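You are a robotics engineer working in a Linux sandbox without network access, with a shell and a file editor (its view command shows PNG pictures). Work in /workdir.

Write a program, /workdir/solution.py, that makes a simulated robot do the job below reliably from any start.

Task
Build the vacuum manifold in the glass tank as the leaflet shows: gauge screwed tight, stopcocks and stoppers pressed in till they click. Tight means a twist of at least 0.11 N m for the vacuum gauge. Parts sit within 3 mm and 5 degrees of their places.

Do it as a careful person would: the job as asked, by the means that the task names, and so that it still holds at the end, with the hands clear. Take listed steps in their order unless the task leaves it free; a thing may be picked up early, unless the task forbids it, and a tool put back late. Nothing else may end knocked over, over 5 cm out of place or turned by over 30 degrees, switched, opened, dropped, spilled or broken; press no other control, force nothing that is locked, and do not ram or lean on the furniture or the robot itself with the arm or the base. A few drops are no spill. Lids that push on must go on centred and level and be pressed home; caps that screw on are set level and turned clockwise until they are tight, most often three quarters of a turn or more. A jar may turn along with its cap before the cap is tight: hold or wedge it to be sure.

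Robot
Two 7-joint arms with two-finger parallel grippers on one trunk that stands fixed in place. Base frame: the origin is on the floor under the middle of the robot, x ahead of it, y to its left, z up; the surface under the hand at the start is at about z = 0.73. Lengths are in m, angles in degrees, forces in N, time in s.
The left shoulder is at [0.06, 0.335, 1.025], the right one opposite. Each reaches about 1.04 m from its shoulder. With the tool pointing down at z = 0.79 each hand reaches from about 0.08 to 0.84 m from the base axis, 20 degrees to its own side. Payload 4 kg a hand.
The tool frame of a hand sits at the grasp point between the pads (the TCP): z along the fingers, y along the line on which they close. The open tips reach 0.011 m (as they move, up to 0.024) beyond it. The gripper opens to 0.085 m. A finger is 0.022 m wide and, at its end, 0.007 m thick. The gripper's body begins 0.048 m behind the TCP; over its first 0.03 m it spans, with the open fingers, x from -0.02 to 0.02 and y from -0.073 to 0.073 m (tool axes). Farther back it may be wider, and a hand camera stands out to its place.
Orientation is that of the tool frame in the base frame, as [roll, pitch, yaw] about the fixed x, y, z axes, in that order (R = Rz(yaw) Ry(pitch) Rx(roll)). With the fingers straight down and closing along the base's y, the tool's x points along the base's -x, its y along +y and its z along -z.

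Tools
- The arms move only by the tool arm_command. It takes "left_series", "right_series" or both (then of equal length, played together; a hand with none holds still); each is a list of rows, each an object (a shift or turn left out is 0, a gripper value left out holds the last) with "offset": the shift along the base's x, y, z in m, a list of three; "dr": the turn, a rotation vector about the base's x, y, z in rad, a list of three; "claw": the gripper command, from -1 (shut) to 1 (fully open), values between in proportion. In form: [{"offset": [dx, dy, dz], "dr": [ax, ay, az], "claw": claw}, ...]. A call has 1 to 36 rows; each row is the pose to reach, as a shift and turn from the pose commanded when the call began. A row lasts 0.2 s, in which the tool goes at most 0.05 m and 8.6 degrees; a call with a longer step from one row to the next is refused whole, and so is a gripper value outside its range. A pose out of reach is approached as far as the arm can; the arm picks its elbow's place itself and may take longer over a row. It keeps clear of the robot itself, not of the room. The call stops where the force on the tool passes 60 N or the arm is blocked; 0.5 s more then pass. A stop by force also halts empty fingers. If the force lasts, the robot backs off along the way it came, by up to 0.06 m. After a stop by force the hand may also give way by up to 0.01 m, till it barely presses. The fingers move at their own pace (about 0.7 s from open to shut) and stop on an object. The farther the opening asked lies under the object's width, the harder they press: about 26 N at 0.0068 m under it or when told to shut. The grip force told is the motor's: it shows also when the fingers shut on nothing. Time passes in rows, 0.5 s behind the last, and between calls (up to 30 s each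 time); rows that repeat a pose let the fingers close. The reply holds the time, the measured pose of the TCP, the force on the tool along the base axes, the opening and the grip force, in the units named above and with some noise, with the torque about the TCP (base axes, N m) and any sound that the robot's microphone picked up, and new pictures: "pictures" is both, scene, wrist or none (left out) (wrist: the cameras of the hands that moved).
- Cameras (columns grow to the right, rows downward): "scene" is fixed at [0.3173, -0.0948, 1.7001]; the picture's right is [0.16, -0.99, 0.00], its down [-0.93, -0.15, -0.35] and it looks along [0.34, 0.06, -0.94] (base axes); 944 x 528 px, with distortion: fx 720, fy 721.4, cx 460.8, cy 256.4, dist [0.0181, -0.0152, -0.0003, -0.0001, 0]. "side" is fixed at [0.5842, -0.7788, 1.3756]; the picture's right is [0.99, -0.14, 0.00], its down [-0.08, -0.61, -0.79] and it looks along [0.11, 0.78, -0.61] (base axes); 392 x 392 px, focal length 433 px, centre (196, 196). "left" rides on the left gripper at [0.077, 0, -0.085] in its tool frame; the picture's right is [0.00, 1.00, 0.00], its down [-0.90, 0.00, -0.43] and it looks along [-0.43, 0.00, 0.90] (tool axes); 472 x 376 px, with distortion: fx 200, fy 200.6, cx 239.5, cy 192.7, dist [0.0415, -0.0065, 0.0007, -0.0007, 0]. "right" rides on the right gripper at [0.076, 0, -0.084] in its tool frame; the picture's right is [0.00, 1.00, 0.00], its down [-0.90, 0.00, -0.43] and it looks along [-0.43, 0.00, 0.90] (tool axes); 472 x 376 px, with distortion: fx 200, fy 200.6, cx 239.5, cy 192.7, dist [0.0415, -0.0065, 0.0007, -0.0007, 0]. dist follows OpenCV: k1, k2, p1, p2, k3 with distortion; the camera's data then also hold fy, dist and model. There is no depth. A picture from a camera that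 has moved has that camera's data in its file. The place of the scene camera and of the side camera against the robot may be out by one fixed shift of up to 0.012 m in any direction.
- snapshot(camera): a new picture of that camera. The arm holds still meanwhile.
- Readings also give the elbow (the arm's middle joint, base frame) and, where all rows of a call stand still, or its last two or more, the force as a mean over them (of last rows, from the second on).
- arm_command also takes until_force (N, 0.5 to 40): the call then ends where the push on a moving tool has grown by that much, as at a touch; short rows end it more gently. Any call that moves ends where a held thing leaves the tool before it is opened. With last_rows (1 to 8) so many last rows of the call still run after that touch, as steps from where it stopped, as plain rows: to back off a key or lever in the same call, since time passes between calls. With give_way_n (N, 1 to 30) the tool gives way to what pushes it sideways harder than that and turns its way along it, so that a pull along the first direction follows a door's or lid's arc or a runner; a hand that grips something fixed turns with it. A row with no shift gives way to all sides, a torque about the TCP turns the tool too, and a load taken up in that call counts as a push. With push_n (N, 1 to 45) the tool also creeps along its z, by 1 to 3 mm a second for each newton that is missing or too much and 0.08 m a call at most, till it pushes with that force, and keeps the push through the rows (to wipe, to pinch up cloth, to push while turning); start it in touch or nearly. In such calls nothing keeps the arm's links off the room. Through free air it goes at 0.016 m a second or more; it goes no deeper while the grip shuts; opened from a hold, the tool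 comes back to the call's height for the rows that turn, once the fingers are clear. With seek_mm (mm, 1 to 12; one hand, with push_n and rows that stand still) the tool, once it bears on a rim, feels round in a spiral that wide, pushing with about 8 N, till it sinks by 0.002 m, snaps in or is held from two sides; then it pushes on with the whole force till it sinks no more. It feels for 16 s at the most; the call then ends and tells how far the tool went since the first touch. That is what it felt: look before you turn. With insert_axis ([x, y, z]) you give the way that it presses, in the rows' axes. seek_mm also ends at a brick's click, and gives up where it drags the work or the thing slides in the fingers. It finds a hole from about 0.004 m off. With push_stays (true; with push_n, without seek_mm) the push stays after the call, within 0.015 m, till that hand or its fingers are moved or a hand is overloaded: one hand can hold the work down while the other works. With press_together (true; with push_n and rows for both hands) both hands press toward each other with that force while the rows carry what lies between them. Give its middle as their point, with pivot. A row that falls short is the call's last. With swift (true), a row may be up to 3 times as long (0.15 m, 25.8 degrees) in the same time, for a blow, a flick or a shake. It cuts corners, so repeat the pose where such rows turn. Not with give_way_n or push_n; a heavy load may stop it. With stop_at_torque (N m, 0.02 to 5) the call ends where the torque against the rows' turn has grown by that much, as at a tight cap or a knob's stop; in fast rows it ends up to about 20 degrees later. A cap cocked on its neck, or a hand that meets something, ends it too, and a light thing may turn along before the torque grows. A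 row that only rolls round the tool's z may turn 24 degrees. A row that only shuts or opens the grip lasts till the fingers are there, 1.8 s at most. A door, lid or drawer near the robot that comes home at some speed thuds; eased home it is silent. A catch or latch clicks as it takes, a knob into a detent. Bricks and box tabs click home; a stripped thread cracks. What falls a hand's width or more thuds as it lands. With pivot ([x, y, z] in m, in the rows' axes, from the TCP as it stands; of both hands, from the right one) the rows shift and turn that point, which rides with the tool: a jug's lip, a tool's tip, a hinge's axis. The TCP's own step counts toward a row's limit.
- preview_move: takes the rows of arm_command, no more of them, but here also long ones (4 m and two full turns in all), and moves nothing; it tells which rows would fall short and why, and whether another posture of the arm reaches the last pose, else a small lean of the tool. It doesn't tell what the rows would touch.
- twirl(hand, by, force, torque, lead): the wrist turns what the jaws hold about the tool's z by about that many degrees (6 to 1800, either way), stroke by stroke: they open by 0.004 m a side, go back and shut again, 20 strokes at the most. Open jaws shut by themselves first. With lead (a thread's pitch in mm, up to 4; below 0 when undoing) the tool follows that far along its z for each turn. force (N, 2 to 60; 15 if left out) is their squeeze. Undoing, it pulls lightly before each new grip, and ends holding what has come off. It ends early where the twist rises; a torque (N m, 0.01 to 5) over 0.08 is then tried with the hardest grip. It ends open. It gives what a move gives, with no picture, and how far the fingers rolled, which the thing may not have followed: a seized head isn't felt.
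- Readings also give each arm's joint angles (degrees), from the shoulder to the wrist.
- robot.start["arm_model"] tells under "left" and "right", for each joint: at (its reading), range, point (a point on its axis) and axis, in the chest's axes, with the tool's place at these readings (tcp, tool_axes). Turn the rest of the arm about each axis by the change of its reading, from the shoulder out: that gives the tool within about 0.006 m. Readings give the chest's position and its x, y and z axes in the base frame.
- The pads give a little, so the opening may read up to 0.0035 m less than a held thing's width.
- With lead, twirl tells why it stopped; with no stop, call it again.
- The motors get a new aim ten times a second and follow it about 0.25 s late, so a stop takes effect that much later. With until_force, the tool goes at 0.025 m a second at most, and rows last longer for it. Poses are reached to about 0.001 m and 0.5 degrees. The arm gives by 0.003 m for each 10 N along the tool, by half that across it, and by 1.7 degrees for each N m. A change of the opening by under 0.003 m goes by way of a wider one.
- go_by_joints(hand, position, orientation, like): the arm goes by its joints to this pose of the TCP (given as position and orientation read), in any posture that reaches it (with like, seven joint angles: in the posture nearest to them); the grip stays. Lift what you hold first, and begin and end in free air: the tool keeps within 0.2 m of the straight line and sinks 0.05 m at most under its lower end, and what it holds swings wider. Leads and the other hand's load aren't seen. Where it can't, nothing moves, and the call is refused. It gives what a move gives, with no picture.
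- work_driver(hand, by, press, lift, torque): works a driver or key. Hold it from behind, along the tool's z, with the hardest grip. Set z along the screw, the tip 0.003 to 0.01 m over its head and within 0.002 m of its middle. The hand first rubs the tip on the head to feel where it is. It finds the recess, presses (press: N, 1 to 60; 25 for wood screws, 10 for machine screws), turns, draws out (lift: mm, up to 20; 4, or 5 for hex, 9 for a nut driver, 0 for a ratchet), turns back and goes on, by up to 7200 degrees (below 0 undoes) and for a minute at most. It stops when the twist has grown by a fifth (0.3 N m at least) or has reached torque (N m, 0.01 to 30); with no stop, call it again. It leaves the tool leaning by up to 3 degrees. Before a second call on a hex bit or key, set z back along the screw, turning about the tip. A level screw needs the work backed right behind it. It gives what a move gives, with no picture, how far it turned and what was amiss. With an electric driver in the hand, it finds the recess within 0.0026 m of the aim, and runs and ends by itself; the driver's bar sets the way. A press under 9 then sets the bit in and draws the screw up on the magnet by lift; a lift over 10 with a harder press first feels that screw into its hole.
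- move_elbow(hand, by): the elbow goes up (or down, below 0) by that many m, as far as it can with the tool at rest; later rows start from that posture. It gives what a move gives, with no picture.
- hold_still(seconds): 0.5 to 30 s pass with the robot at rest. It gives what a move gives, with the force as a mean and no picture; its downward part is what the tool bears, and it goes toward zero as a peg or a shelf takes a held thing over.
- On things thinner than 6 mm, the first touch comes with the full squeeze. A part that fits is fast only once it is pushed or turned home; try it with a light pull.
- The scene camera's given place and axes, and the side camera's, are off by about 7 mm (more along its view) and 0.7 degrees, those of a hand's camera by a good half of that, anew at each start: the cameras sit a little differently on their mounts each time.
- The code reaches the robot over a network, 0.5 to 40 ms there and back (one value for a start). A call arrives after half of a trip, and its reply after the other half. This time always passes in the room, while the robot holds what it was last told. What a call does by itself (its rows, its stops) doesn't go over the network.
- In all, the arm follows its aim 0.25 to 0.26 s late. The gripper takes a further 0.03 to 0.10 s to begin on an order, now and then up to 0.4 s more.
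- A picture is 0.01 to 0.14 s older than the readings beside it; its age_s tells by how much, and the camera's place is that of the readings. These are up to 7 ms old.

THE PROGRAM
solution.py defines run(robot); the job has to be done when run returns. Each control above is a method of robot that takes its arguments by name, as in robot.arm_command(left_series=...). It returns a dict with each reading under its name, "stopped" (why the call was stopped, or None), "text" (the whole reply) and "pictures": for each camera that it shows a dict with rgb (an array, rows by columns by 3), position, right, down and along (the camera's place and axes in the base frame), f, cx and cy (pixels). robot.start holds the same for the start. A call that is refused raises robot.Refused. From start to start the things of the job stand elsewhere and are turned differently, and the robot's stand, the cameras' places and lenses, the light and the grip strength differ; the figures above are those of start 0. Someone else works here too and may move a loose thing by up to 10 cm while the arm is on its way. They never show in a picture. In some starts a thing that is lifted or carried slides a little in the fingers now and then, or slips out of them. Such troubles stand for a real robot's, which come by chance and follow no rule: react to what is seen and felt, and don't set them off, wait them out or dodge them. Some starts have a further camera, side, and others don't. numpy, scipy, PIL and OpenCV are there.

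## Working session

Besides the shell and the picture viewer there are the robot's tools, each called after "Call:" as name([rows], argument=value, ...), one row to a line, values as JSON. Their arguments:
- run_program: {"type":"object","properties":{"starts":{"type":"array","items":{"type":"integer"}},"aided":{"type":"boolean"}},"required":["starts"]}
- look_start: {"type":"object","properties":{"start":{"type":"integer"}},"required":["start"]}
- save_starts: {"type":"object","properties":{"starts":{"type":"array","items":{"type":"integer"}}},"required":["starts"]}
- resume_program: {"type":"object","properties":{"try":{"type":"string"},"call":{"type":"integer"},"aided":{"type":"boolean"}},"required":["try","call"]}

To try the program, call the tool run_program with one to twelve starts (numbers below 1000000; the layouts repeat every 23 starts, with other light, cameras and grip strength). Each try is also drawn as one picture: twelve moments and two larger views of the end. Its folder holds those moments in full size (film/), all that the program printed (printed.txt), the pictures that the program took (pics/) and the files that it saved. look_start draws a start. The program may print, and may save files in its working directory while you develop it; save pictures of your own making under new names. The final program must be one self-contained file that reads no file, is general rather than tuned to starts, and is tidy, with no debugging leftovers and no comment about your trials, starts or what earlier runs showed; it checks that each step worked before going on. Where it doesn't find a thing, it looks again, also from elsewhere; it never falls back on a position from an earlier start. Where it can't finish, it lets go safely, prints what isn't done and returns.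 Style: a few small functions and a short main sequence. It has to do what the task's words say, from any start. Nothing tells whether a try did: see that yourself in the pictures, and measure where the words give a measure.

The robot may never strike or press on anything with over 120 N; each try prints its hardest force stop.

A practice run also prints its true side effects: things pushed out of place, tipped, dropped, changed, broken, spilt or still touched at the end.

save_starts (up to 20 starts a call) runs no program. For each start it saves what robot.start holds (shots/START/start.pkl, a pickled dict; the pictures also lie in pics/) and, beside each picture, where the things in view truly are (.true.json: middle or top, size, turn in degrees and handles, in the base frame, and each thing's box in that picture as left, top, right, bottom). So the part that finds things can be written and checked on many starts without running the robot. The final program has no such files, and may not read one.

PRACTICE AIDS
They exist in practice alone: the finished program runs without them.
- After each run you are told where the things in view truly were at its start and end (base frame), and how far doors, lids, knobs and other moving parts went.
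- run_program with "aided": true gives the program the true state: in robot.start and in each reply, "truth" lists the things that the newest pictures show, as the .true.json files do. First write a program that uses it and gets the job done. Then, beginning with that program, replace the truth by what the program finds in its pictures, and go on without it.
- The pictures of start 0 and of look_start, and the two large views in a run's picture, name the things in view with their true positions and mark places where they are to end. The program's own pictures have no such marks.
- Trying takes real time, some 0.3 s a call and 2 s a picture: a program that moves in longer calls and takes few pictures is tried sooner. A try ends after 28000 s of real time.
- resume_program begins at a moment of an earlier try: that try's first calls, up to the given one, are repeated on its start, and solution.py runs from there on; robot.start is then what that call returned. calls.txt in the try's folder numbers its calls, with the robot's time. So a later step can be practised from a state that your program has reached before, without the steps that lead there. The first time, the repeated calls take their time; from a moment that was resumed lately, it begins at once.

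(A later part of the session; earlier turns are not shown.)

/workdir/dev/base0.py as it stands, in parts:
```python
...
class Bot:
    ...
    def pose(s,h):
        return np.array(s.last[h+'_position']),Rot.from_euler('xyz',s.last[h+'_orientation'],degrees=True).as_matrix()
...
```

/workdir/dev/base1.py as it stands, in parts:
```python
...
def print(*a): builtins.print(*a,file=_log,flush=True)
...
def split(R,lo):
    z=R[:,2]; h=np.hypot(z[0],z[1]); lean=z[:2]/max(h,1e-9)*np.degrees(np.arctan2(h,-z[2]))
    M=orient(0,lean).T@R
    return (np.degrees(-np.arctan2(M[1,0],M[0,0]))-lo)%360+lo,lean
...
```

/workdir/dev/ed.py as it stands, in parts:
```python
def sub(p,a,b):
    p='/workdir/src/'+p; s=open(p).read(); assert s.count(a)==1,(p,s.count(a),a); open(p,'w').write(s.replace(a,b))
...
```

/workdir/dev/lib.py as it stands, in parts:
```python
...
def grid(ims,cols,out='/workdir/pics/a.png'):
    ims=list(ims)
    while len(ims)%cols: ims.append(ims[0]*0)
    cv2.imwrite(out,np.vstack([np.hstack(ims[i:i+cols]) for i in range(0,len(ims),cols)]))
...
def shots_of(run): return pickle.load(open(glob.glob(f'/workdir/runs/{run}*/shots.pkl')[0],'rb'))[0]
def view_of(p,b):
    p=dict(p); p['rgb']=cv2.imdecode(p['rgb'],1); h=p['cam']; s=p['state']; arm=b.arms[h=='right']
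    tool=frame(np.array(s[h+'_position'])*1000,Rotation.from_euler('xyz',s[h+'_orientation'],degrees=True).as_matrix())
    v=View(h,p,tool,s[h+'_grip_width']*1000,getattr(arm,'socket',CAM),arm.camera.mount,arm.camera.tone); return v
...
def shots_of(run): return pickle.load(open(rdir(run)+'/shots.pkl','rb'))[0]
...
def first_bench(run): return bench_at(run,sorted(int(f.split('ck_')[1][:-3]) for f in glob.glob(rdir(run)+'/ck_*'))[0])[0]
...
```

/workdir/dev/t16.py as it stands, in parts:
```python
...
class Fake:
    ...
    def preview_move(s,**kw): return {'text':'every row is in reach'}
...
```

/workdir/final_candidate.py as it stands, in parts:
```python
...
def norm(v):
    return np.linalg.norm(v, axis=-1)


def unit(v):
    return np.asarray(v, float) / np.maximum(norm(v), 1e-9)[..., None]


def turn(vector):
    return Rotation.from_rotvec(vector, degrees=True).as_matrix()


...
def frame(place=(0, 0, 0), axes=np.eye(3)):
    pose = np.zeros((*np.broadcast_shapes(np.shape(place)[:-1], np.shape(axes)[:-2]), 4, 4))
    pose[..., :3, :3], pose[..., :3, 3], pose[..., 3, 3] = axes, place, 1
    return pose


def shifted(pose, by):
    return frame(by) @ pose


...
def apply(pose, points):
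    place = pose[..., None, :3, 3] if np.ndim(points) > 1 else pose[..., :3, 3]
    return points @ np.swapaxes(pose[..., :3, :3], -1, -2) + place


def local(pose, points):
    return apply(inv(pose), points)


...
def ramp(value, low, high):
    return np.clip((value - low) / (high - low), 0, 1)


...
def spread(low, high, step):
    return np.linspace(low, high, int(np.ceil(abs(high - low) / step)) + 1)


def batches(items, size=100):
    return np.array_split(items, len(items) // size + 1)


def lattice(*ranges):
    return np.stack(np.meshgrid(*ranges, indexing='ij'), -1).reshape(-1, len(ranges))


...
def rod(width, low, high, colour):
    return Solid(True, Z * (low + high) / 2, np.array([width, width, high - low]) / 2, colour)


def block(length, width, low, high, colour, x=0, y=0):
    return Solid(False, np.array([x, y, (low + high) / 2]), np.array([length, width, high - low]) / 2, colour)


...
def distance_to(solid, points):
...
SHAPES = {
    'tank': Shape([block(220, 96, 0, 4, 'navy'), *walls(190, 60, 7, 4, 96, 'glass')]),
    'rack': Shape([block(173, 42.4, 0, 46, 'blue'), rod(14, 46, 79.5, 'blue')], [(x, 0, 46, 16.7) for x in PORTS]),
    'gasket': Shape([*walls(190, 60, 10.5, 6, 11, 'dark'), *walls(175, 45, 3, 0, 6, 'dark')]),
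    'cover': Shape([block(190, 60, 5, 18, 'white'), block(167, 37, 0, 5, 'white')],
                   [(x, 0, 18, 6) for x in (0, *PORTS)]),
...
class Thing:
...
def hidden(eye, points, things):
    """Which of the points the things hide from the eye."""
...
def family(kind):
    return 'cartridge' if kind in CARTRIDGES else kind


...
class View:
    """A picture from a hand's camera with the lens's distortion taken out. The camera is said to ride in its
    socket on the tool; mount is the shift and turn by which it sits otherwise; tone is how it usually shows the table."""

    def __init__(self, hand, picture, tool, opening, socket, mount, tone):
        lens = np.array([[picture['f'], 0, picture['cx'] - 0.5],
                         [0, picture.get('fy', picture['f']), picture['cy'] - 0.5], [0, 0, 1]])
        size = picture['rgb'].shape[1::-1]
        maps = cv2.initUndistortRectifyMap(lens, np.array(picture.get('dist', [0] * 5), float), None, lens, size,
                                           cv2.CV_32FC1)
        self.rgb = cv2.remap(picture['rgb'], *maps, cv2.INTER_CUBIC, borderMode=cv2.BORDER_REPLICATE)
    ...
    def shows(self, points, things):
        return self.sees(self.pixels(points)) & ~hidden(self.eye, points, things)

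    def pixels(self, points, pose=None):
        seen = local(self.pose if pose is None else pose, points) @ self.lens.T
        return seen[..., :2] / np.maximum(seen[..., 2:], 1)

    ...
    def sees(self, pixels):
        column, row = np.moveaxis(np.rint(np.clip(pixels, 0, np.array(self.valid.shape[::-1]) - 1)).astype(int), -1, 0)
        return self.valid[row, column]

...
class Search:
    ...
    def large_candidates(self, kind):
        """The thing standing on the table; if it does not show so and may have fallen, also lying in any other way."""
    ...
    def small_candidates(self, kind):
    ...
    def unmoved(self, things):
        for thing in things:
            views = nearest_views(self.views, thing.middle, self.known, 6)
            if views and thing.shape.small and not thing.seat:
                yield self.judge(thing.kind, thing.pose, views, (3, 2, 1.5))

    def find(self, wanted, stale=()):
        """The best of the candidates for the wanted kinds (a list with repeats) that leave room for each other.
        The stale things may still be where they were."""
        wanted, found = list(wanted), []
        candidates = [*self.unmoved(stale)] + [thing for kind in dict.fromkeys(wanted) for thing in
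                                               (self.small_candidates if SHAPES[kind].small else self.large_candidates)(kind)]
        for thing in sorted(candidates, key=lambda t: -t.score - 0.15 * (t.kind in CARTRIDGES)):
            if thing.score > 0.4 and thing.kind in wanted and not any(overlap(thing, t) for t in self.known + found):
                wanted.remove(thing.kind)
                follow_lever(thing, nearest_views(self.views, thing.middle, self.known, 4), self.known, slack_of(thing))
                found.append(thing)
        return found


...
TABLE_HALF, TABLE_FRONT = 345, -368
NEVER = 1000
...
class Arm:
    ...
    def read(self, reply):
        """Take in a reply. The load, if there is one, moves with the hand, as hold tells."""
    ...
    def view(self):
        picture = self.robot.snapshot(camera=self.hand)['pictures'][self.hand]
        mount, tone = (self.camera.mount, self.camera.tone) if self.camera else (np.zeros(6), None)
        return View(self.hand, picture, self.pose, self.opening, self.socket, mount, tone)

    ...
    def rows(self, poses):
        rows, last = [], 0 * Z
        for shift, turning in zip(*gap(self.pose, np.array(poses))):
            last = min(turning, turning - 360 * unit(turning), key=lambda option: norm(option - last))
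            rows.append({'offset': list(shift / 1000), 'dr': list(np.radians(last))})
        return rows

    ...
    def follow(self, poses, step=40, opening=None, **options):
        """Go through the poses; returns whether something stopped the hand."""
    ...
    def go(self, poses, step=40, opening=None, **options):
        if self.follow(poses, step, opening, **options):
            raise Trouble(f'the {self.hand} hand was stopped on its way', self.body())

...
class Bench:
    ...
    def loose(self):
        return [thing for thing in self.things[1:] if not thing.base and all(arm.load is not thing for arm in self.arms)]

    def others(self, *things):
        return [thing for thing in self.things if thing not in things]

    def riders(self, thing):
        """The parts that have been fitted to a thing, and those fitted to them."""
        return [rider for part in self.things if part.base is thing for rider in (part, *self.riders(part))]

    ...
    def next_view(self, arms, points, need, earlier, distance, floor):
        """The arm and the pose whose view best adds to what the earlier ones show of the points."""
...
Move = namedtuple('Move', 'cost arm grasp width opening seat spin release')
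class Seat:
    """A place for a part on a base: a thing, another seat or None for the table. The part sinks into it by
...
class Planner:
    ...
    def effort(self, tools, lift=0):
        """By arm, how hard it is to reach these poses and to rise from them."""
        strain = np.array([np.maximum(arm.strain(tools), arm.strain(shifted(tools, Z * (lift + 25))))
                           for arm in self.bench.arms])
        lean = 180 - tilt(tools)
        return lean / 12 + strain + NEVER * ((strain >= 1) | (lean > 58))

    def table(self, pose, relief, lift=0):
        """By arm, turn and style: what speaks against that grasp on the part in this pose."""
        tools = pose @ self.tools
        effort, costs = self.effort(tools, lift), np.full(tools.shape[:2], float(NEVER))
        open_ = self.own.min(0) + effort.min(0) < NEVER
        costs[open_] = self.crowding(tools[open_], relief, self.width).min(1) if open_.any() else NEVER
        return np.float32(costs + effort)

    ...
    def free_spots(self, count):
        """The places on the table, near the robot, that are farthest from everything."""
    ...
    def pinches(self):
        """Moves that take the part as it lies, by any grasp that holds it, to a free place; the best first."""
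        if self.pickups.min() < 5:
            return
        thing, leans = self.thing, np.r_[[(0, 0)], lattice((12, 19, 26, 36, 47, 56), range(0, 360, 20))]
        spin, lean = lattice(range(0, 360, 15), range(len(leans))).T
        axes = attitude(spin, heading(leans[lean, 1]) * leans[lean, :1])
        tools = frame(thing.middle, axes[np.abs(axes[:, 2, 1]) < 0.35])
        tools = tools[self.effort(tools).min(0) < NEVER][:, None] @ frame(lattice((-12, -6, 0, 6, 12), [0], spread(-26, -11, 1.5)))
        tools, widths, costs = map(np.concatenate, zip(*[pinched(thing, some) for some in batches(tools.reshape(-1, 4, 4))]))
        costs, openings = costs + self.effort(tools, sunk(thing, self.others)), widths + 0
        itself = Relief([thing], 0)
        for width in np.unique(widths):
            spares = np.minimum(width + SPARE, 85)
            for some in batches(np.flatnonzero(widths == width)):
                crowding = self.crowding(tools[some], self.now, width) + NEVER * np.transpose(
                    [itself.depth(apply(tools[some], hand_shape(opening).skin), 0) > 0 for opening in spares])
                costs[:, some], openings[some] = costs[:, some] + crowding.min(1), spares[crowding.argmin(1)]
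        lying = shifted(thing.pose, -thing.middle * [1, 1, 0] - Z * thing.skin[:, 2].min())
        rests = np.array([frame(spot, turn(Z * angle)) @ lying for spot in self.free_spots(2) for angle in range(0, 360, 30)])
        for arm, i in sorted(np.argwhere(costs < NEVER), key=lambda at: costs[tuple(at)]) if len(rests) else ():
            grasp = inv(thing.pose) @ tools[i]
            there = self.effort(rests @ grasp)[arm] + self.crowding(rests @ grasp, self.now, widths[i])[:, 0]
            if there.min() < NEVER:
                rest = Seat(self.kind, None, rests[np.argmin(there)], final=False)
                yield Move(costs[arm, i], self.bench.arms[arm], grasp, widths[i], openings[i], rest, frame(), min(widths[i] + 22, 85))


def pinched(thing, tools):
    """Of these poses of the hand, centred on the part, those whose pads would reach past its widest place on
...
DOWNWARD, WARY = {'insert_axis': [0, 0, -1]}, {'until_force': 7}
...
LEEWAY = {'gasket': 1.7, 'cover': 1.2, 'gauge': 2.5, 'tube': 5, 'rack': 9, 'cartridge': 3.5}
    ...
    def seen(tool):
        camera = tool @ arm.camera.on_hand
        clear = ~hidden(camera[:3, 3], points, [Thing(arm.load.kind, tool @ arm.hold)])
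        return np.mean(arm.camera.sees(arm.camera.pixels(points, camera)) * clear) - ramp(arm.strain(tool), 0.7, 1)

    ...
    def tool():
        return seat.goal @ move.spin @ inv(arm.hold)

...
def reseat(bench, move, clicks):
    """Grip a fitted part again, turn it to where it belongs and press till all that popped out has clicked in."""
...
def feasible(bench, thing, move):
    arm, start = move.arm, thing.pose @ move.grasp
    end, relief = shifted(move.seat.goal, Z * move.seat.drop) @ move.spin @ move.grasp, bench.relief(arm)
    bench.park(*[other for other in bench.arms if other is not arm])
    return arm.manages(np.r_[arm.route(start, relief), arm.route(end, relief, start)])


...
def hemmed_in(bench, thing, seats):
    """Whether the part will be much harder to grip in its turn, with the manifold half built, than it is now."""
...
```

View /workdir/runs/050_start145/film.png

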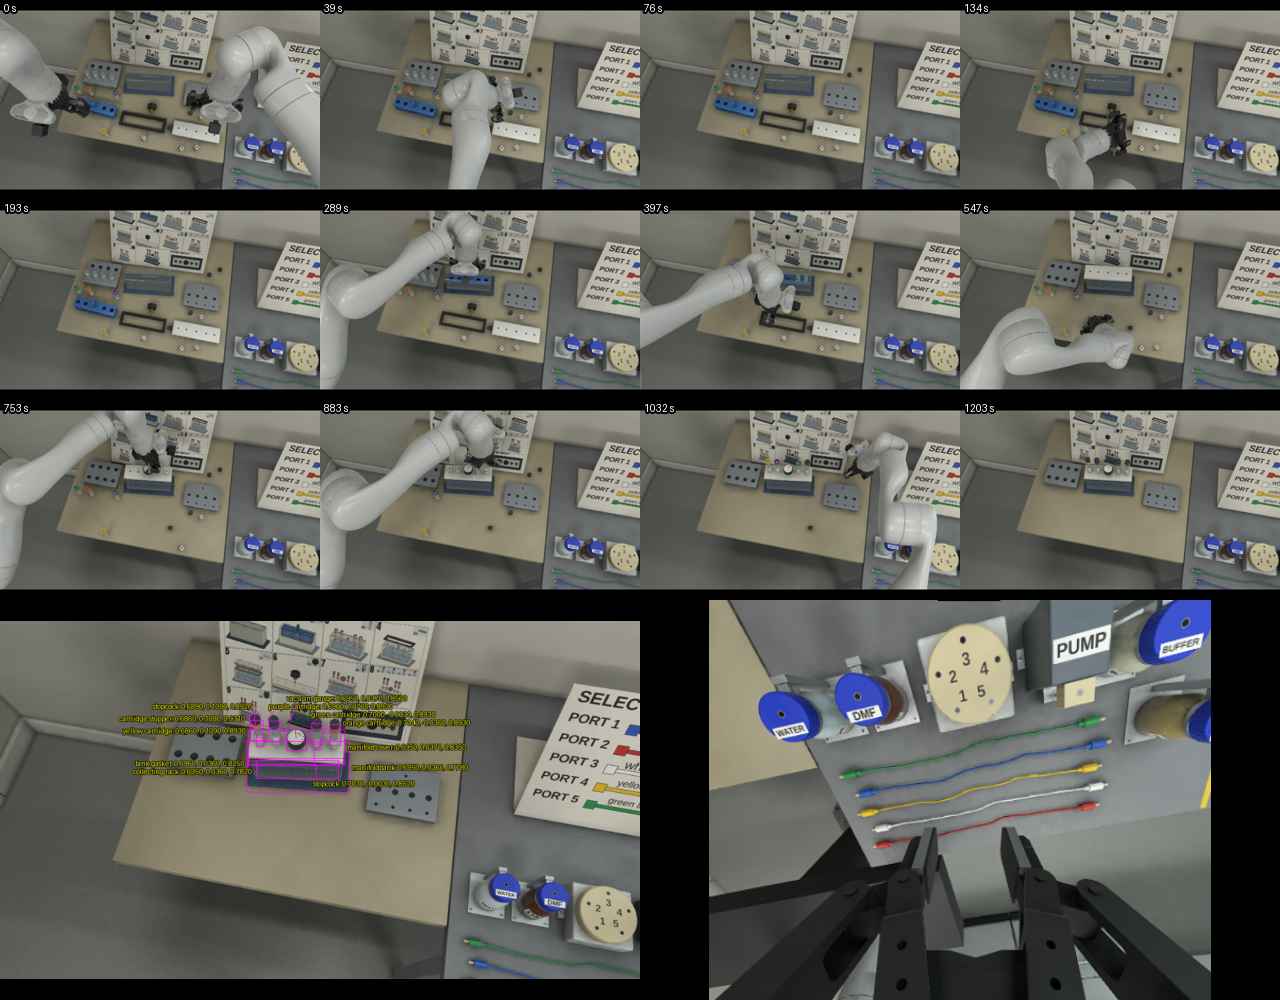

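```bash
cd /workdir; awk 'length>120{print FILENAME":"FNR": "length}' src/*.py | wc -l; for f in src/*.py; do grep -n '.\{121,\}' $f | grep -v -E '^[0-9]+:\s*(if .*: )?log\(' | sed "s#^#$(basename $f):#"; done; sed -n '1,50p' src/e_room.py
```

```text
40
b_model.py:105:        return np.array([np.maximum(self.patch_normals @ way, 0) * ~hidden(way * 400, self.patches, [Thing('', frame(), self)])
b_model.py:139:    'stopper': Shape([rod(10.4, 0, 1.3, 'bevel'), rod(11, 1.3, 8.2, 'dark'), rod(16, 7, 8.2, 'bevel'), rod(17.7, 8.2, 18.6, 'dark')]),
b_model.py:166:    body = [block(40, opening + 66, tip - 60, tip - 36, 'hand'), block(40, max(132, opening + 62), -101, tip - 55, 'hand'),
c_view.py:11:    socket on the tool; mount is the shift and turn by which it sits otherwise; tone is how it usually shows the table."""
d_find.py:42:        layers.append(ramp(strength, least * 0.6, least) * ramp(np.abs((hue - middle + 180) % 360 - 180), width * 1.5, width * 0.7))
d_find.py:93:                total, count = total + cv2.remap(classes, pixels, None, cv2.INTER_NEAREST) * seen[..., None], count + seen
d_find.py:149:            tries = poses[random.integers(len(poses), size=300)] @ middle @ frame(steps[0], turn(steps[1])) @ inv(middle)
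d_find.py:163:            matches = [match for low in (0, 21, 49, 77) for match in self.outline_matches(kind, range(low, low + 29, 7))]
d_find.py:232:                                               (self.small_candidates if SHAPES[kind].small else self.large_candidates)(kind)]
d_find.py:244:        strips = [apply(tank.pose, lattice(spread(-half, half, 2), side * spread(35, 43, 1), [4])) for half in (38, 100)]
d_find.py:265:    worth = (red - 0.35) * view.shows(view.eye + rays * (norm(middle - view.eye) - 12), things) * (span[1] - span[0]) ** 2
e_room.py:54:    points = apply(leaflet.table, lattice(spread(-TABLE_HALF - 50, TABLE_HALF + 50, step), spread(-380, 190, step), [15]))
e_room.py:77:        discs = [np.uint8(norm(lattice(*[spread(-m, m, self.STEP)] * 2)) < m + 1).reshape(m + 1, -1) for m in self.MARGINS]
f_arm.py:143:            return 'every row is in reach' in self.robot.preview_move(**{f'{self.hand}_series': self.rows(some)})['text']
g_look.py:23:        return [thing for thing in self.things[1:] if not thing.base and all(arm.load is not thing for arm in self.arms)]
g_look.py:89:        aims = np.r_[[need @ points / need.sum()], points[some] if np.ptp(points, axis=0).max() > distance else points[:0]]
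g_look.py:115:            arm, pose = self.next_view(arms, points, need, views, distance, floor) if need.mean() > 0.03 else (None, None)
g_look.py:126:        known = self.others(*[t for thing in doubted if thing.shape.small >= small for t in (thing, *self.riders(thing))])
g_look.py:175:        away = {other: KDTree(thing.skin).query(other.skin[::5])[0].min() for other in self.loose() if thing.kind == 'hand'}
g_look.py:221:            near = thing in self.loose() and thing.kind != 'tube' and norm((thing.middle - place)[:2]) < 110 + thing.shape.radius
h_plan.py:45:    lean, depth, aside = styles[np.abs(styles[:, 0]) < 30 if long else (styles[:, 2] == 0) | (np.abs(styles[:, 0]) > 30)].T
h_plan.py:61:    body, lever = local(tools, shape.skin[shape.skin[:, 2] > low - 12][::3]), local(tools, shape.skin[shape.colours == 'red'])
h_plan.py:62:    return np.any([distance_to(solid, skin).min(-1, initial=NEVER) < room for skin, spare, room in ((body, 3, 0.7), (lever, 0, 2))
h_plan.py:159:            totals[arm][norm(self.tools[..., :3, 2] - tool[:3, 2]) + norm(self.tools[..., :3, 1] - tool[:3, 1]) < 0.3] = NEVER
h_plan.py:169:        tools = tools[self.effort(tools).min(0) < NEVER][:, None] @ frame(lattice((-12, -6, 0, 6, 12), [0], spread(-26, -11, 1.5)))
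h_plan.py:170:        tools, widths, costs = map(np.concatenate, zip(*[pinched(thing, some) for some in batches(tools.reshape(-1, 4, 4))]))
h_plan.py:180:        rests = np.array([frame(spot, turn(Z * angle)) @ lying for spot in self.free_spots(2) for angle in range(0, 360, 30)])
h_plan.py:186:                yield Move(costs[arm, i], self.bench.arms[arm], grasp, widths[i], openings[i], rest, frame(), min(widths[i] + 22, 85))
i_act.py:205:    arm.go([shifted(tool(), Z * max(arm.pose[2, 3] - tool()[2, 3], seat.depth + 10)), shifted(tool(), Z * (seat.depth + 6))], 15, **WARY)
i_act.py:213:    if arm.clicks <= clicks and (seat.final and seat.kind == 'stopcock' or left > (LEEWAY.get(family(thing.kind), 2) if seat.depth else 8)):
i_act.py:278:        snug = not snug and arm.follow(shifted(poses, Z * (arm.pose - poses[0])[2, 3]), push_n=5, stop_at_torque=0.15, **DOWNWARD)
j_job.py:46:            points = shape.skin[shape.colours == 'red'][::2] * [1, 1.1, 1] if seat.kind == 'stopcock' else shape.edges[::6, 0] + Z
j_job.py:71:        reseat(bench, next((other for other in others if other.arm is arm and feasible(bench, part, other)), same), clicks)
j_job.py:202:    parts = [thing for thing in bench.loose() if thing.shape.small and thing.kind != 'tube' and hemmed_in(bench, thing, seats)]
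j_job.py:239:        print(f'Not finished: {trouble}. Not done:', ', '.join(s.kind for s in seats if not (s.thing and s.done)) or 'all')

# ---------------------------------------------------------------- what is in the way

LEAFLET = Hull([Solid(False, np.array([0, 177, -3]), np.array([213, 173, 5]), 'white')], [4])
TABLE_HALF, TABLE_FRONT = 345, -368
NEVER = 1000


def shown(views, points, colour):
    """How far the views that see each of the points show this class of colour there."""
    seen = np.array([view.sees(view.pixels(points)) for view in views])
    values = np.array([sample(classify(view), view.pixels(points))[:, CLASSES.index(colour)] for view in views])
    return np.sum(values * seen, 0) / np.maximum(seen.sum(0), 1) / 255


def find_leaflet(views, cloud):
    """The leaning plane that holds the most features; its sides are where the table shows again."""
    points = cloud[(cloud[:, 2] > TABLE + 15) & (cloud[:, 2] < TABLE + 400) & (norm(cloud[:, :2]) < 1200)]
    a, b, c = points[np.random.default_rng(0).integers(len(points), size=(3, 600))]
    normals = unit(np.cross(b - a, c - a))
    near = np.abs(np.einsum('kij,kj->ki', points - a[:, None], normals)) < 4
    points = points[near[np.argmax(near.sum(1) * (np.abs(np.abs(normals[:, 2]) - 0.5) < 0.3))]]
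    middle = points.mean(0)
    normal = np.linalg.svd(points - middle, full_matrices=False)[2][2]
    across = unit(np.cross(Z, normal * np.sign(normal[2])))
    up = np.cross(normal * np.sign(normal[2]), across)
    pose = frame(middle - up * (middle[2] - TABLE) / up[2], np.column_stack([across, up, np.cross(across, up)]))
    steps = np.arange(-300, 301)
    table = shown(views, apply(pose, lattice(steps, [12], [0])), 'table')
    beside = np.convolve(table, np.r_[np.ones(25), -np.ones(25), np.zeros(370), -np.ones(25), np.ones(25)], 'same')
    leaflet = Thing('leaflet', shifted(pose, across * steps[240 + np.argmax(beside[240:-240])]), LEAFLET)
    leaflet.table = find_table(views, frame(leaflet.pose[:3, 3], turn(Z * bearing(across))))
    return leaflet


def find_table(views, rough):
    """The table's frame, x along it from its middle and y away from the robot: where its colour ends at its edges."""
    steps = spread(-500, 500, 6)
    plan = shown(views, apply(rough, lattice(steps, steps, [0])), 'table').reshape(len(steps), -1)
    shifts = lattice(spread(-120, 120, 4), spread(-32, 32, 4), spread(-5, 5, 1))
    poses = frame(shifts * [1, 1, 0], turn(shifts * Z))

    def table_at(inset):
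        half, front = TABLE_HALF - inset, TABLE_FRONT + inset
        edges = np.r_[lattice([-half, half], spread(-350, 150, 20), [0]), lattice(spread(-330, 330, 20), [front], [0])]
        cells = ((apply(some, edges).T[:2] - steps[0]) / (steps[1] - steps[0]) for some in batches(poses))
        return np.concatenate([ndimage.map_coordinates(plan, some, order=1).mean(0) for some in cells])

    return rough @ poses[np.argmax(table_at(6) + table_at(15) - table_at(-6) - table_at(-15))]
```

```bash
cd /workdir; cat > /tmp/v.py <<'E'
exec(open('/workdir/dev/lib.py').read())
def sheet(run,x0,x1,y0,y1,s):
    S=shots_of(run); b=first_bench(run); L=b.things[0]
    xs,ys=np.arange(x0,x1,1/s),np.arange(y1,y0,-1/s)
    P=apply(L.pose,lattice(ys,xs,[0])[:,[1,0,2]]); best=np.zeros(len(P)); out=np.zeros((len(P),3))
    for p in S[:60]:
        v=view_of(p,b); px=v.pixels(P); w=v.sees(px)*(np.abs(unit(v.eye-P)@L.pose[:3,2])/norm(v.eye-P)**2*1e5)**6
        im=cv2.remap(v.rgb,np.float32(px).reshape(len(ys),-1,2),None,cv2.INTER_CUBIC).reshape(-1,3)
        out+=im*w[:,None]; best+=w
    im=(out/np.maximum(best,1e-12)[:,None]).reshape(len(ys),-1,3)[...,::-1]
    return np.uint8(np.clip(im*230/np.percentile(im,90),0,255))
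grid([sheet(r,-213,213,0,350,1.6) for r in ('050_start145','050_start147','050_start139','050_start141')],2)
E
python3 /tmp/v.py
```

```text
(no output)
```

View /workdir/pics/a.png

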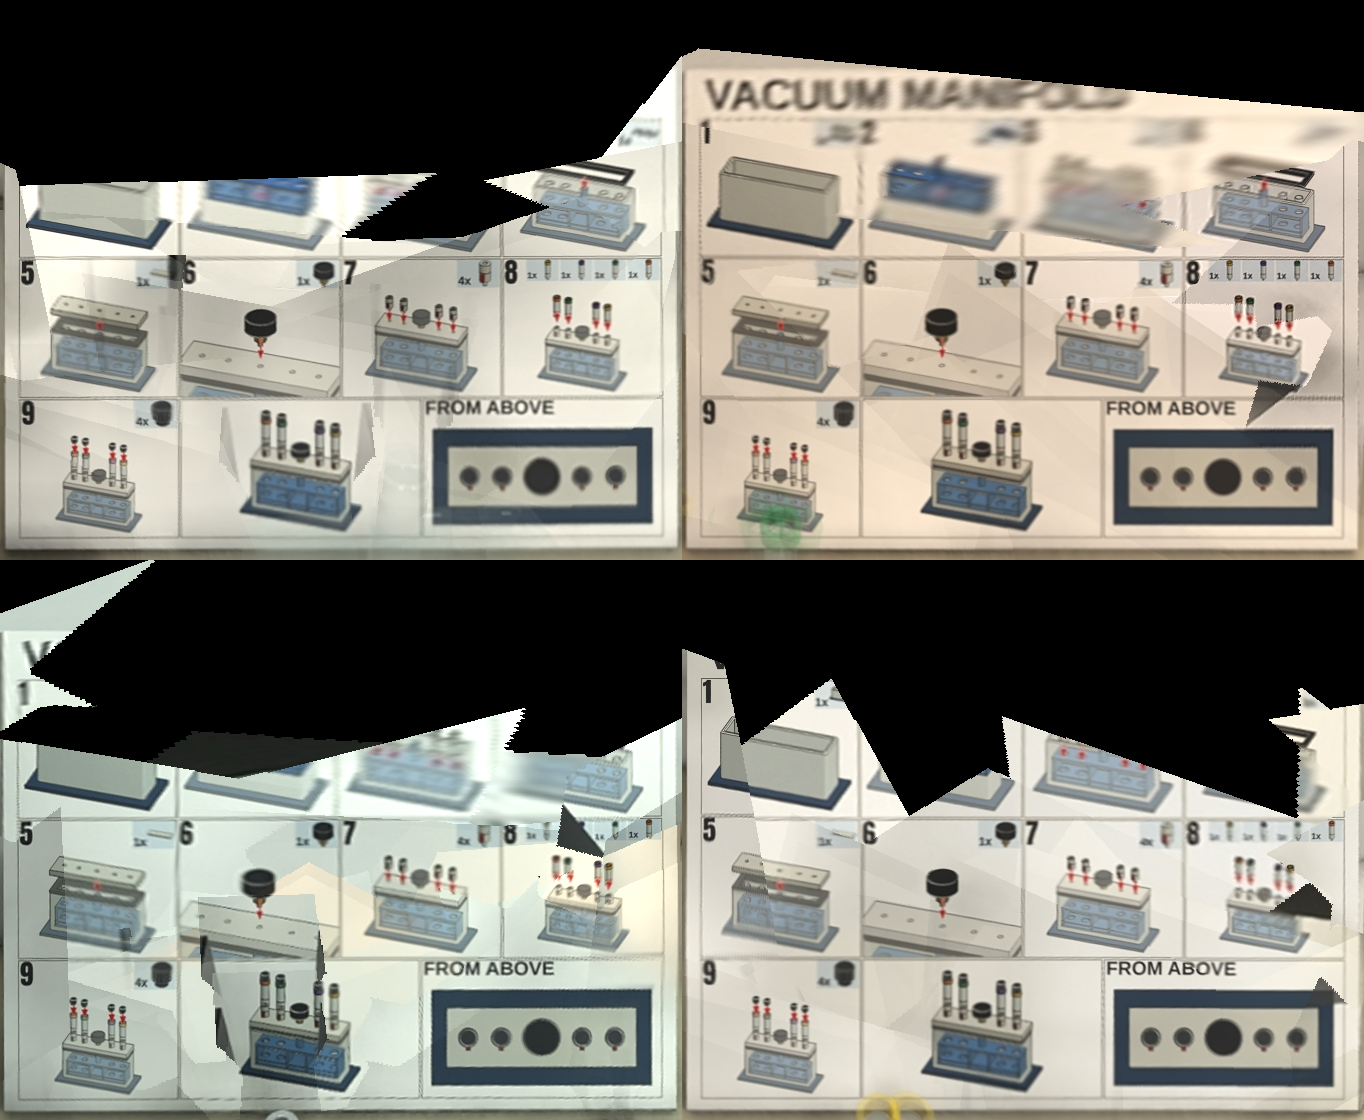

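```bash
cd /workdir; rm -rf /tmp/src_050; cp -r src /tmp/src_050; cat > /tmp/e.py <<'E'
import sys; sys.path.insert(0,'/workdir/dev')
from ed import *
sub('b_model.py',"""        return np.array([np.maximum(self.patch_normals @ way, 0) * ~hidden(way * 400, self.patches, [Thing('', frame(), self)])
""","""        itself = [Thing('', frame(), self)]
        return np.array([np.maximum(self.patch_normals @ way, 0) * ~hidden(way * 400, self.patches, itself)
""")
sub('b_model.py',"rod(16, 7, 8.2, 'bevel'), rod(17.7","rod(16, 7, 8.2, 'bevel'),\n                      rod(17.7")
sub('b_model.py',"tip - 36, 'hand'), block(40, max(132","tip - 36, 'hand'),\n            block(40, max(132")
sub('c_view.py','''A picture from a hand's camera with the lens's distortion taken out. The camera is said to ride in its
    socket on the tool; mount is the shift and turn by which it sits otherwise; tone is how it usually shows the table."""''',
'''A picture from a hand's camera with the lens's distortion taken out. The camera is said to ride in its
    socket on the tool; mount is the shift and turn by which it sits otherwise; tone is how it shows the table."""''')
sub('d_find.py',"""        layers.append(ramp(strength, least * 0.6, least) * ramp(np.abs((hue - middle + 180) % 360 - 180), width * 1.5, width * 0.7))
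""","""        off = np.abs((hue - middle + 180) % 360 - 180)
        layers.append(ramp(strength, least * 0.6, least) * ramp(off, width * 1.5, width * 0.7))
""")
sub('d_find.py',"""                total, count = total + cv2.remap(classes, pixels, None, cv2.INTER_NEAREST) * seen[..., None], count + seen
""","""                total = total + cv2.remap(classes, pixels, None, cv2.INTER_NEAREST) * seen[..., None]
                count = count + seen
""")
sub('d_find.py',"""            tries = poses[random.integers(len(poses), size=300)] @ middle @ frame(steps[0], turn(steps[1])) @ inv(middle)
""","""            picks = poses[random.integers(len(poses), size=300)]
            tries = picks @ middle @ frame(steps[0], turn(steps[1])) @ inv(middle)
""")
sub('d_find.py',"for low in (0, 21, 49, 77) for match in","for low in (0, 21, 49, 77)\n                       for match in")
sub('d_find.py',"""        wanted, found = list(wanted), []
        candidates = [*self.unmoved(stale)] + [thing for kind in dict.fromkeys(wanted) for thing in
                                               (self.small_candidates if SHAPES[kind].small else self.large_candidates)(kind)]
""","""        wanted, found, candidates = list(wanted), [], list(self.unmoved(stale))
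        for kind in dict.fromkeys(wanted):
            candidates += self.small_candidates(kind) if SHAPES[kind].small else self.large_candidates(kind)
""")
sub('d_find.py',"side * spread(35, 43, 1), [4])) for half in","side * spread(35, 43, 1), [4]))\n                  for half in")
sub('d_find.py',"""    worth = (red - 0.35) * view.shows(view.eye + rays * (norm(middle - view.eye) - 12), things) * (span[1] - span[0]) ** 2
""","""    clear = view.shows(view.eye + rays * (norm(middle - view.eye) - 12), things)
    worth = (red - 0.35) * clear * (span[1] - span[0]) ** 2
""")
sub('e_room.py',"""    points = apply(leaflet.table, lattice(spread(-TABLE_HALF - 50, TABLE_HALF + 50, step), spread(-380, 190, step), [15]))
""","""    half = TABLE_HALF + 50
    points = apply(leaflet.table, lattice(spread(-half, half, step), spread(-380, 190, step), [15]))
""")
sub('e_room.py',".reshape(m + 1, -1) for m in self.MARGINS]",".reshape(m + 1, -1)\n                 for m in self.MARGINS]")
sub('f_arm.py',"""            return 'every row is in reach' in self.robot.preview_move(**{f'{self.hand}_series': self.rows(some)})['text']
        except self.robot.Refused:
            return False
""","""            reply = self.robot.preview_move(**{f'{self.hand}_series': self.rows(some)})
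        except self.robot.Refused:
            return False
        return 'every row is in reach' in reply['text']
""")
sub('g_look.py',"""        return [thing for thing in self.things[1:] if not thing.base and all(arm.load is not thing for arm in self.arms)]
""","""        loads = [arm.load for arm in self.arms]
        return [thing for thing in self.things[1:] if not thing.base and thing not in loads]
""")
sub('g_look.py',"""        aims = np.r_[[need @ points / need.sum()], points[some] if np.ptp(points, axis=0).max() > distance else points[:0]]
""","""        wide = np.ptp(points, axis=0).max() > distance
        aims = np.r_[[need @ points / need.sum()], points[some] if wide else points[:0]]
""")
sub('g_look.py',"""            arm, pose = self.next_view(arms, points, need, views, distance, floor) if need.mean() > 0.03 else (None, None)
            if not arm:
""","""            if need.mean() <= 0.03:
                break
            arm, pose = self.next_view(arms, points, need, views, distance, floor)
            if not arm:
""")
sub('g_look.py',"""        known = self.others(*[t for thing in doubted if thing.shape.small >= small for t in (thing, *self.riders(thing))])
""","""        unsure = [thing for thing in doubted if thing.shape.small >= small]
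        known = self.others(*unsure, *[rider for thing in unsure for rider in self.riders(thing)])
""")
sub('g_look.py',"""        away = {other: KDTree(thing.skin).query(other.skin[::5])[0].min() for other in self.loose() if thing.kind == 'hand'}
""","""        if thing.kind != 'hand':
            return thing
        away = {other: KDTree(thing.skin).query(other.skin[::5])[0].min() for other in self.loose()}
""")
sub('g_look.py',"""            near = thing in self.loose() and thing.kind != 'tube' and norm((thing.middle - place)[:2]) < 110 + thing.shape.radius
            if thing is focus or near:
""","""            near = norm((thing.middle - place)[:2]) < 110 + thing.shape.radius
            if thing is focus or near and thing in self.loose() and thing.kind != 'tube':
""")
sub('h_plan.py',"""    lean, depth, aside = styles[np.abs(styles[:, 0]) < 30 if long else (styles[:, 2] == 0) | (np.abs(styles[:, 0]) > 30)].T
""","""    steep = np.abs(styles[:, 0]) < 30
    lean, depth, aside = styles[steep if long else (styles[:, 2] == 0) | ~steep].T
""")
sub('h_plan.py',"""    body, lever = local(tools, shape.skin[shape.skin[:, 2] > low - 12][::3]), local(tools, shape.skin[shape.colours == 'red'])
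    return np.any([distance_to(solid, skin).min(-1, initial=NEVER) < room for skin, spare, room in ((body, 3, 0.7), (lever, 0, 2))
""","""    body = local(tools, shape.skin[shape.skin[:, 2] > low - 12][::3])
    lever = local(tools, shape.skin[shape.colours == 'red'])
    return np.any([distance_to(solid, skin).min(-1, initial=NEVER) < room
                   for skin, spare, room in ((body, 3, 0.7), (lever, 0, 2))
""")
sub('h_plan.py',"""            totals[arm][norm(self.tools[..., :3, 2] - tool[:3, 2]) + norm(self.tools[..., :3, 1] - tool[:3, 1]) < 0.3] = NEVER
""","""            unlike = norm(self.tools[..., :3, 2] - tool[:3, 2]) + norm(self.tools[..., :3, 1] - tool[:3, 1])
            totals[arm][unlike < 0.3] = NEVER
""")
sub('h_plan.py',"""        tools = tools[self.effort(tools).min(0) < NEVER][:, None] @ frame(lattice((-12, -6, 0, 6, 12), [0], spread(-26, -11, 1.5)))
        tools, widths, costs = map(np.concatenate, zip(*[pinched(thing, some) for some in batches(tools.reshape(-1, 4, 4))]))
""","""        offsets = frame(lattice((-12, -6, 0, 6, 12), [0], spread(-26, -11, 1.5)))
        tools = (tools[self.effort(tools).min(0) < NEVER][:, None] @ offsets).reshape(-1, 4, 4)
        tools, widths, costs = map(np.concatenate, zip(*[pinched(thing, some) for some in batches(tools)]))
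""")
sub('h_plan.py',"for spot in self.free_spots(2) for angle in range(0, 360, 30)])","for spot in self.free_spots(2)\n                          for angle in range(0, 360, 30)])")
sub('h_plan.py',"""                rest = Seat(self.kind, None, rests[np.argmin(there)], final=False)
                yield Move(costs[arm, i], self.bench.arms[arm], grasp, widths[i], openings[i], rest, frame(), min(widths[i] + 22, 85))
""","""                rest, release = Seat(self.kind, None, rests[np.argmin(there)], final=False), min(widths[i] + 22, 85)
                yield Move(costs[arm, i], self.bench.arms[arm], grasp, widths[i], openings[i], rest, frame(), release)
""")
sub('i_act.py',"""    arm.go([shifted(tool(), Z * max(arm.pose[2, 3] - tool()[2, 3], seat.depth + 10)), shifted(tool(), Z * (seat.depth + 6))], 15, **WARY)
""","""    heights = max(arm.pose[2, 3] - tool()[2, 3], seat.depth + 10), seat.depth + 6
    arm.go(shifted(tool(), np.outer(heights, Z)), 15, **WARY)
""")
sub('i_act.py',"""    if arm.clicks <= clicks and (seat.final and seat.kind == 'stopcock' or left > (LEEWAY.get(family(thing.kind), 2) if seat.depth else 8)):
""","""    leeway = LEEWAY.get(family(thing.kind), 2) if seat.depth else 8
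    if arm.clicks <= clicks and (seat.final and seat.kind == 'stopcock' or left > leeway):
""")
sub('i_act.py',"""        snug = not snug and arm.follow(shifted(poses, Z * (arm.pose - poses[0])[2, 3]), push_n=5, stop_at_torque=0.15, **DOWNWARD)
""","""        stroke = shifted(poses, Z * (arm.pose - poses[0])[2, 3])
        snug = not snug and arm.follow(stroke, push_n=5, stop_at_torque=0.15, **DOWNWARD)
""")
sub('j_job.py',"""            points = shape.skin[shape.colours == 'red'][::2] * [1, 1.1, 1] if seat.kind == 'stopcock' else shape.edges[::6, 0] + Z
""","""            lever = shape.skin[shape.colours == 'red'][::2] * [1, 1.1, 1]
            points = lever if len(lever) else shape.edges[::6, 0] + Z
""")
sub('j_job.py',"""        reseat(bench, next((other for other in others if other.arm is arm and feasible(bench, part, other)), same), clicks)
""","""        again = next((other for other in others if other.arm is arm and feasible(bench, part, other)), same)
        reseat(bench, again, clicks)
""")
sub('j_job.py',"""    parts = [thing for thing in bench.loose() if thing.shape.small and thing.kind != 'tube' and hemmed_in(bench, thing, seats)]
""","""    parts = [thing for thing in bench.loose()
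             if thing.shape.small and thing.kind != 'tube' and hemmed_in(bench, thing, seats)]
""")
sub('j_job.py',"""        print(f'Not finished: {trouble}. Not done:', ', '.join(s.kind for s in seats if not (s.thing and s.done)) or 'all')
""","""        undone = [seat.kind for seat in seats if not (seat.thing and seat.done)]
        print(f'Not finished: {trouble}. Not done:', ', '.join(undone) or ('the last check' if seats else 'all'))
""")
E
python3 /tmp/e.py; python3 dev/final.py; python3 -m pyflakes final_candidate.py 2>&1 | head; python3 - <<'E'
import ast,re
src=open('/workdir/final_candidate.py').read(); t=ast.parse(src)
names=[n.name for n in ast.walk(t) if isinstance(n,(ast.FunctionDef,ast.ClassDef))]+[x.id for n in t.body if isinstance(n,ast.Assign) for x in ast.walk(n.targets[0]) if isinstance(x,ast.Name)]+[a.asname or a.name for n in t.body if isinstance(n,(ast.Import,ast.ImportFrom)) for a in n.names]
print('unused',[n for n in names if len(re.findall(r'\b'+n+r'\b',src))<2 and n!='run'])
for f in ast.walk(t):
    if isinstance(f,ast.FunctionDef):
        st={x.id for x in ast.walk(f) if isinstance(x,ast.Name) and isinstance(x.ctx,ast.Store)}|{a.arg for a in f.args.args}; ld={x.id for x in ast.walk(f) if isinstance(x,ast.Name) and isinstance(x.ctx,ast.Load)}
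        u=st-ld-{'_','self'}
        if u: print(f.name,u)
print(sorted([(f.end_lineno-f.lineno+1,f.name) for f in ast.walk(t) if isinstance(f,ast.FunctionDef)])[-8:])
print([l for l in src.split('\n') if '#' in l])
print(re.findall(r'except \w+ as (\w+):\n(.*)\n',src))
E
```

```text
2137 lines; longest 120 ; over 125: 0
python3.13: No module named pyflakes
unused []
[(21, 'verify'), (23, 'backdrop'), (23, 'carry'), (24, 'moves'), (24, 'place'), (25, 'calibrate'), (27, 'lower'), (28, 'pinches')]
['# ---------------------------------------------------------------- geometry', '# ---------------------------------------------------------------- shapes of the parts', '# ---------------------------------------------------------------- pictures', '# ---------------------------------------------------------------- finding things', '# ---------------------------------------------------------------- what is in the way', '# ---------------------------------------------------------------- moving an arm', '# ---------------------------------------------------------------- looking round', '# ---------------------------------------------------------------- choosing a grasp', '# ---------------------------------------------------------------- picking and placing', '# ---------------------------------------------------------------- the job']
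[('trouble', '            if not arm.load:'), ('error', '            trouble = error'), ('trouble', '        free_hands(bench)')]
```

```bash
cd /workdir; cp final_candidate.py solution.py; cp final_candidate.py /workdir/dev/tidy_051.py; grep -n -E 'open\(|pickle|truth|import os' solution.py
```

```text
(no output)
```

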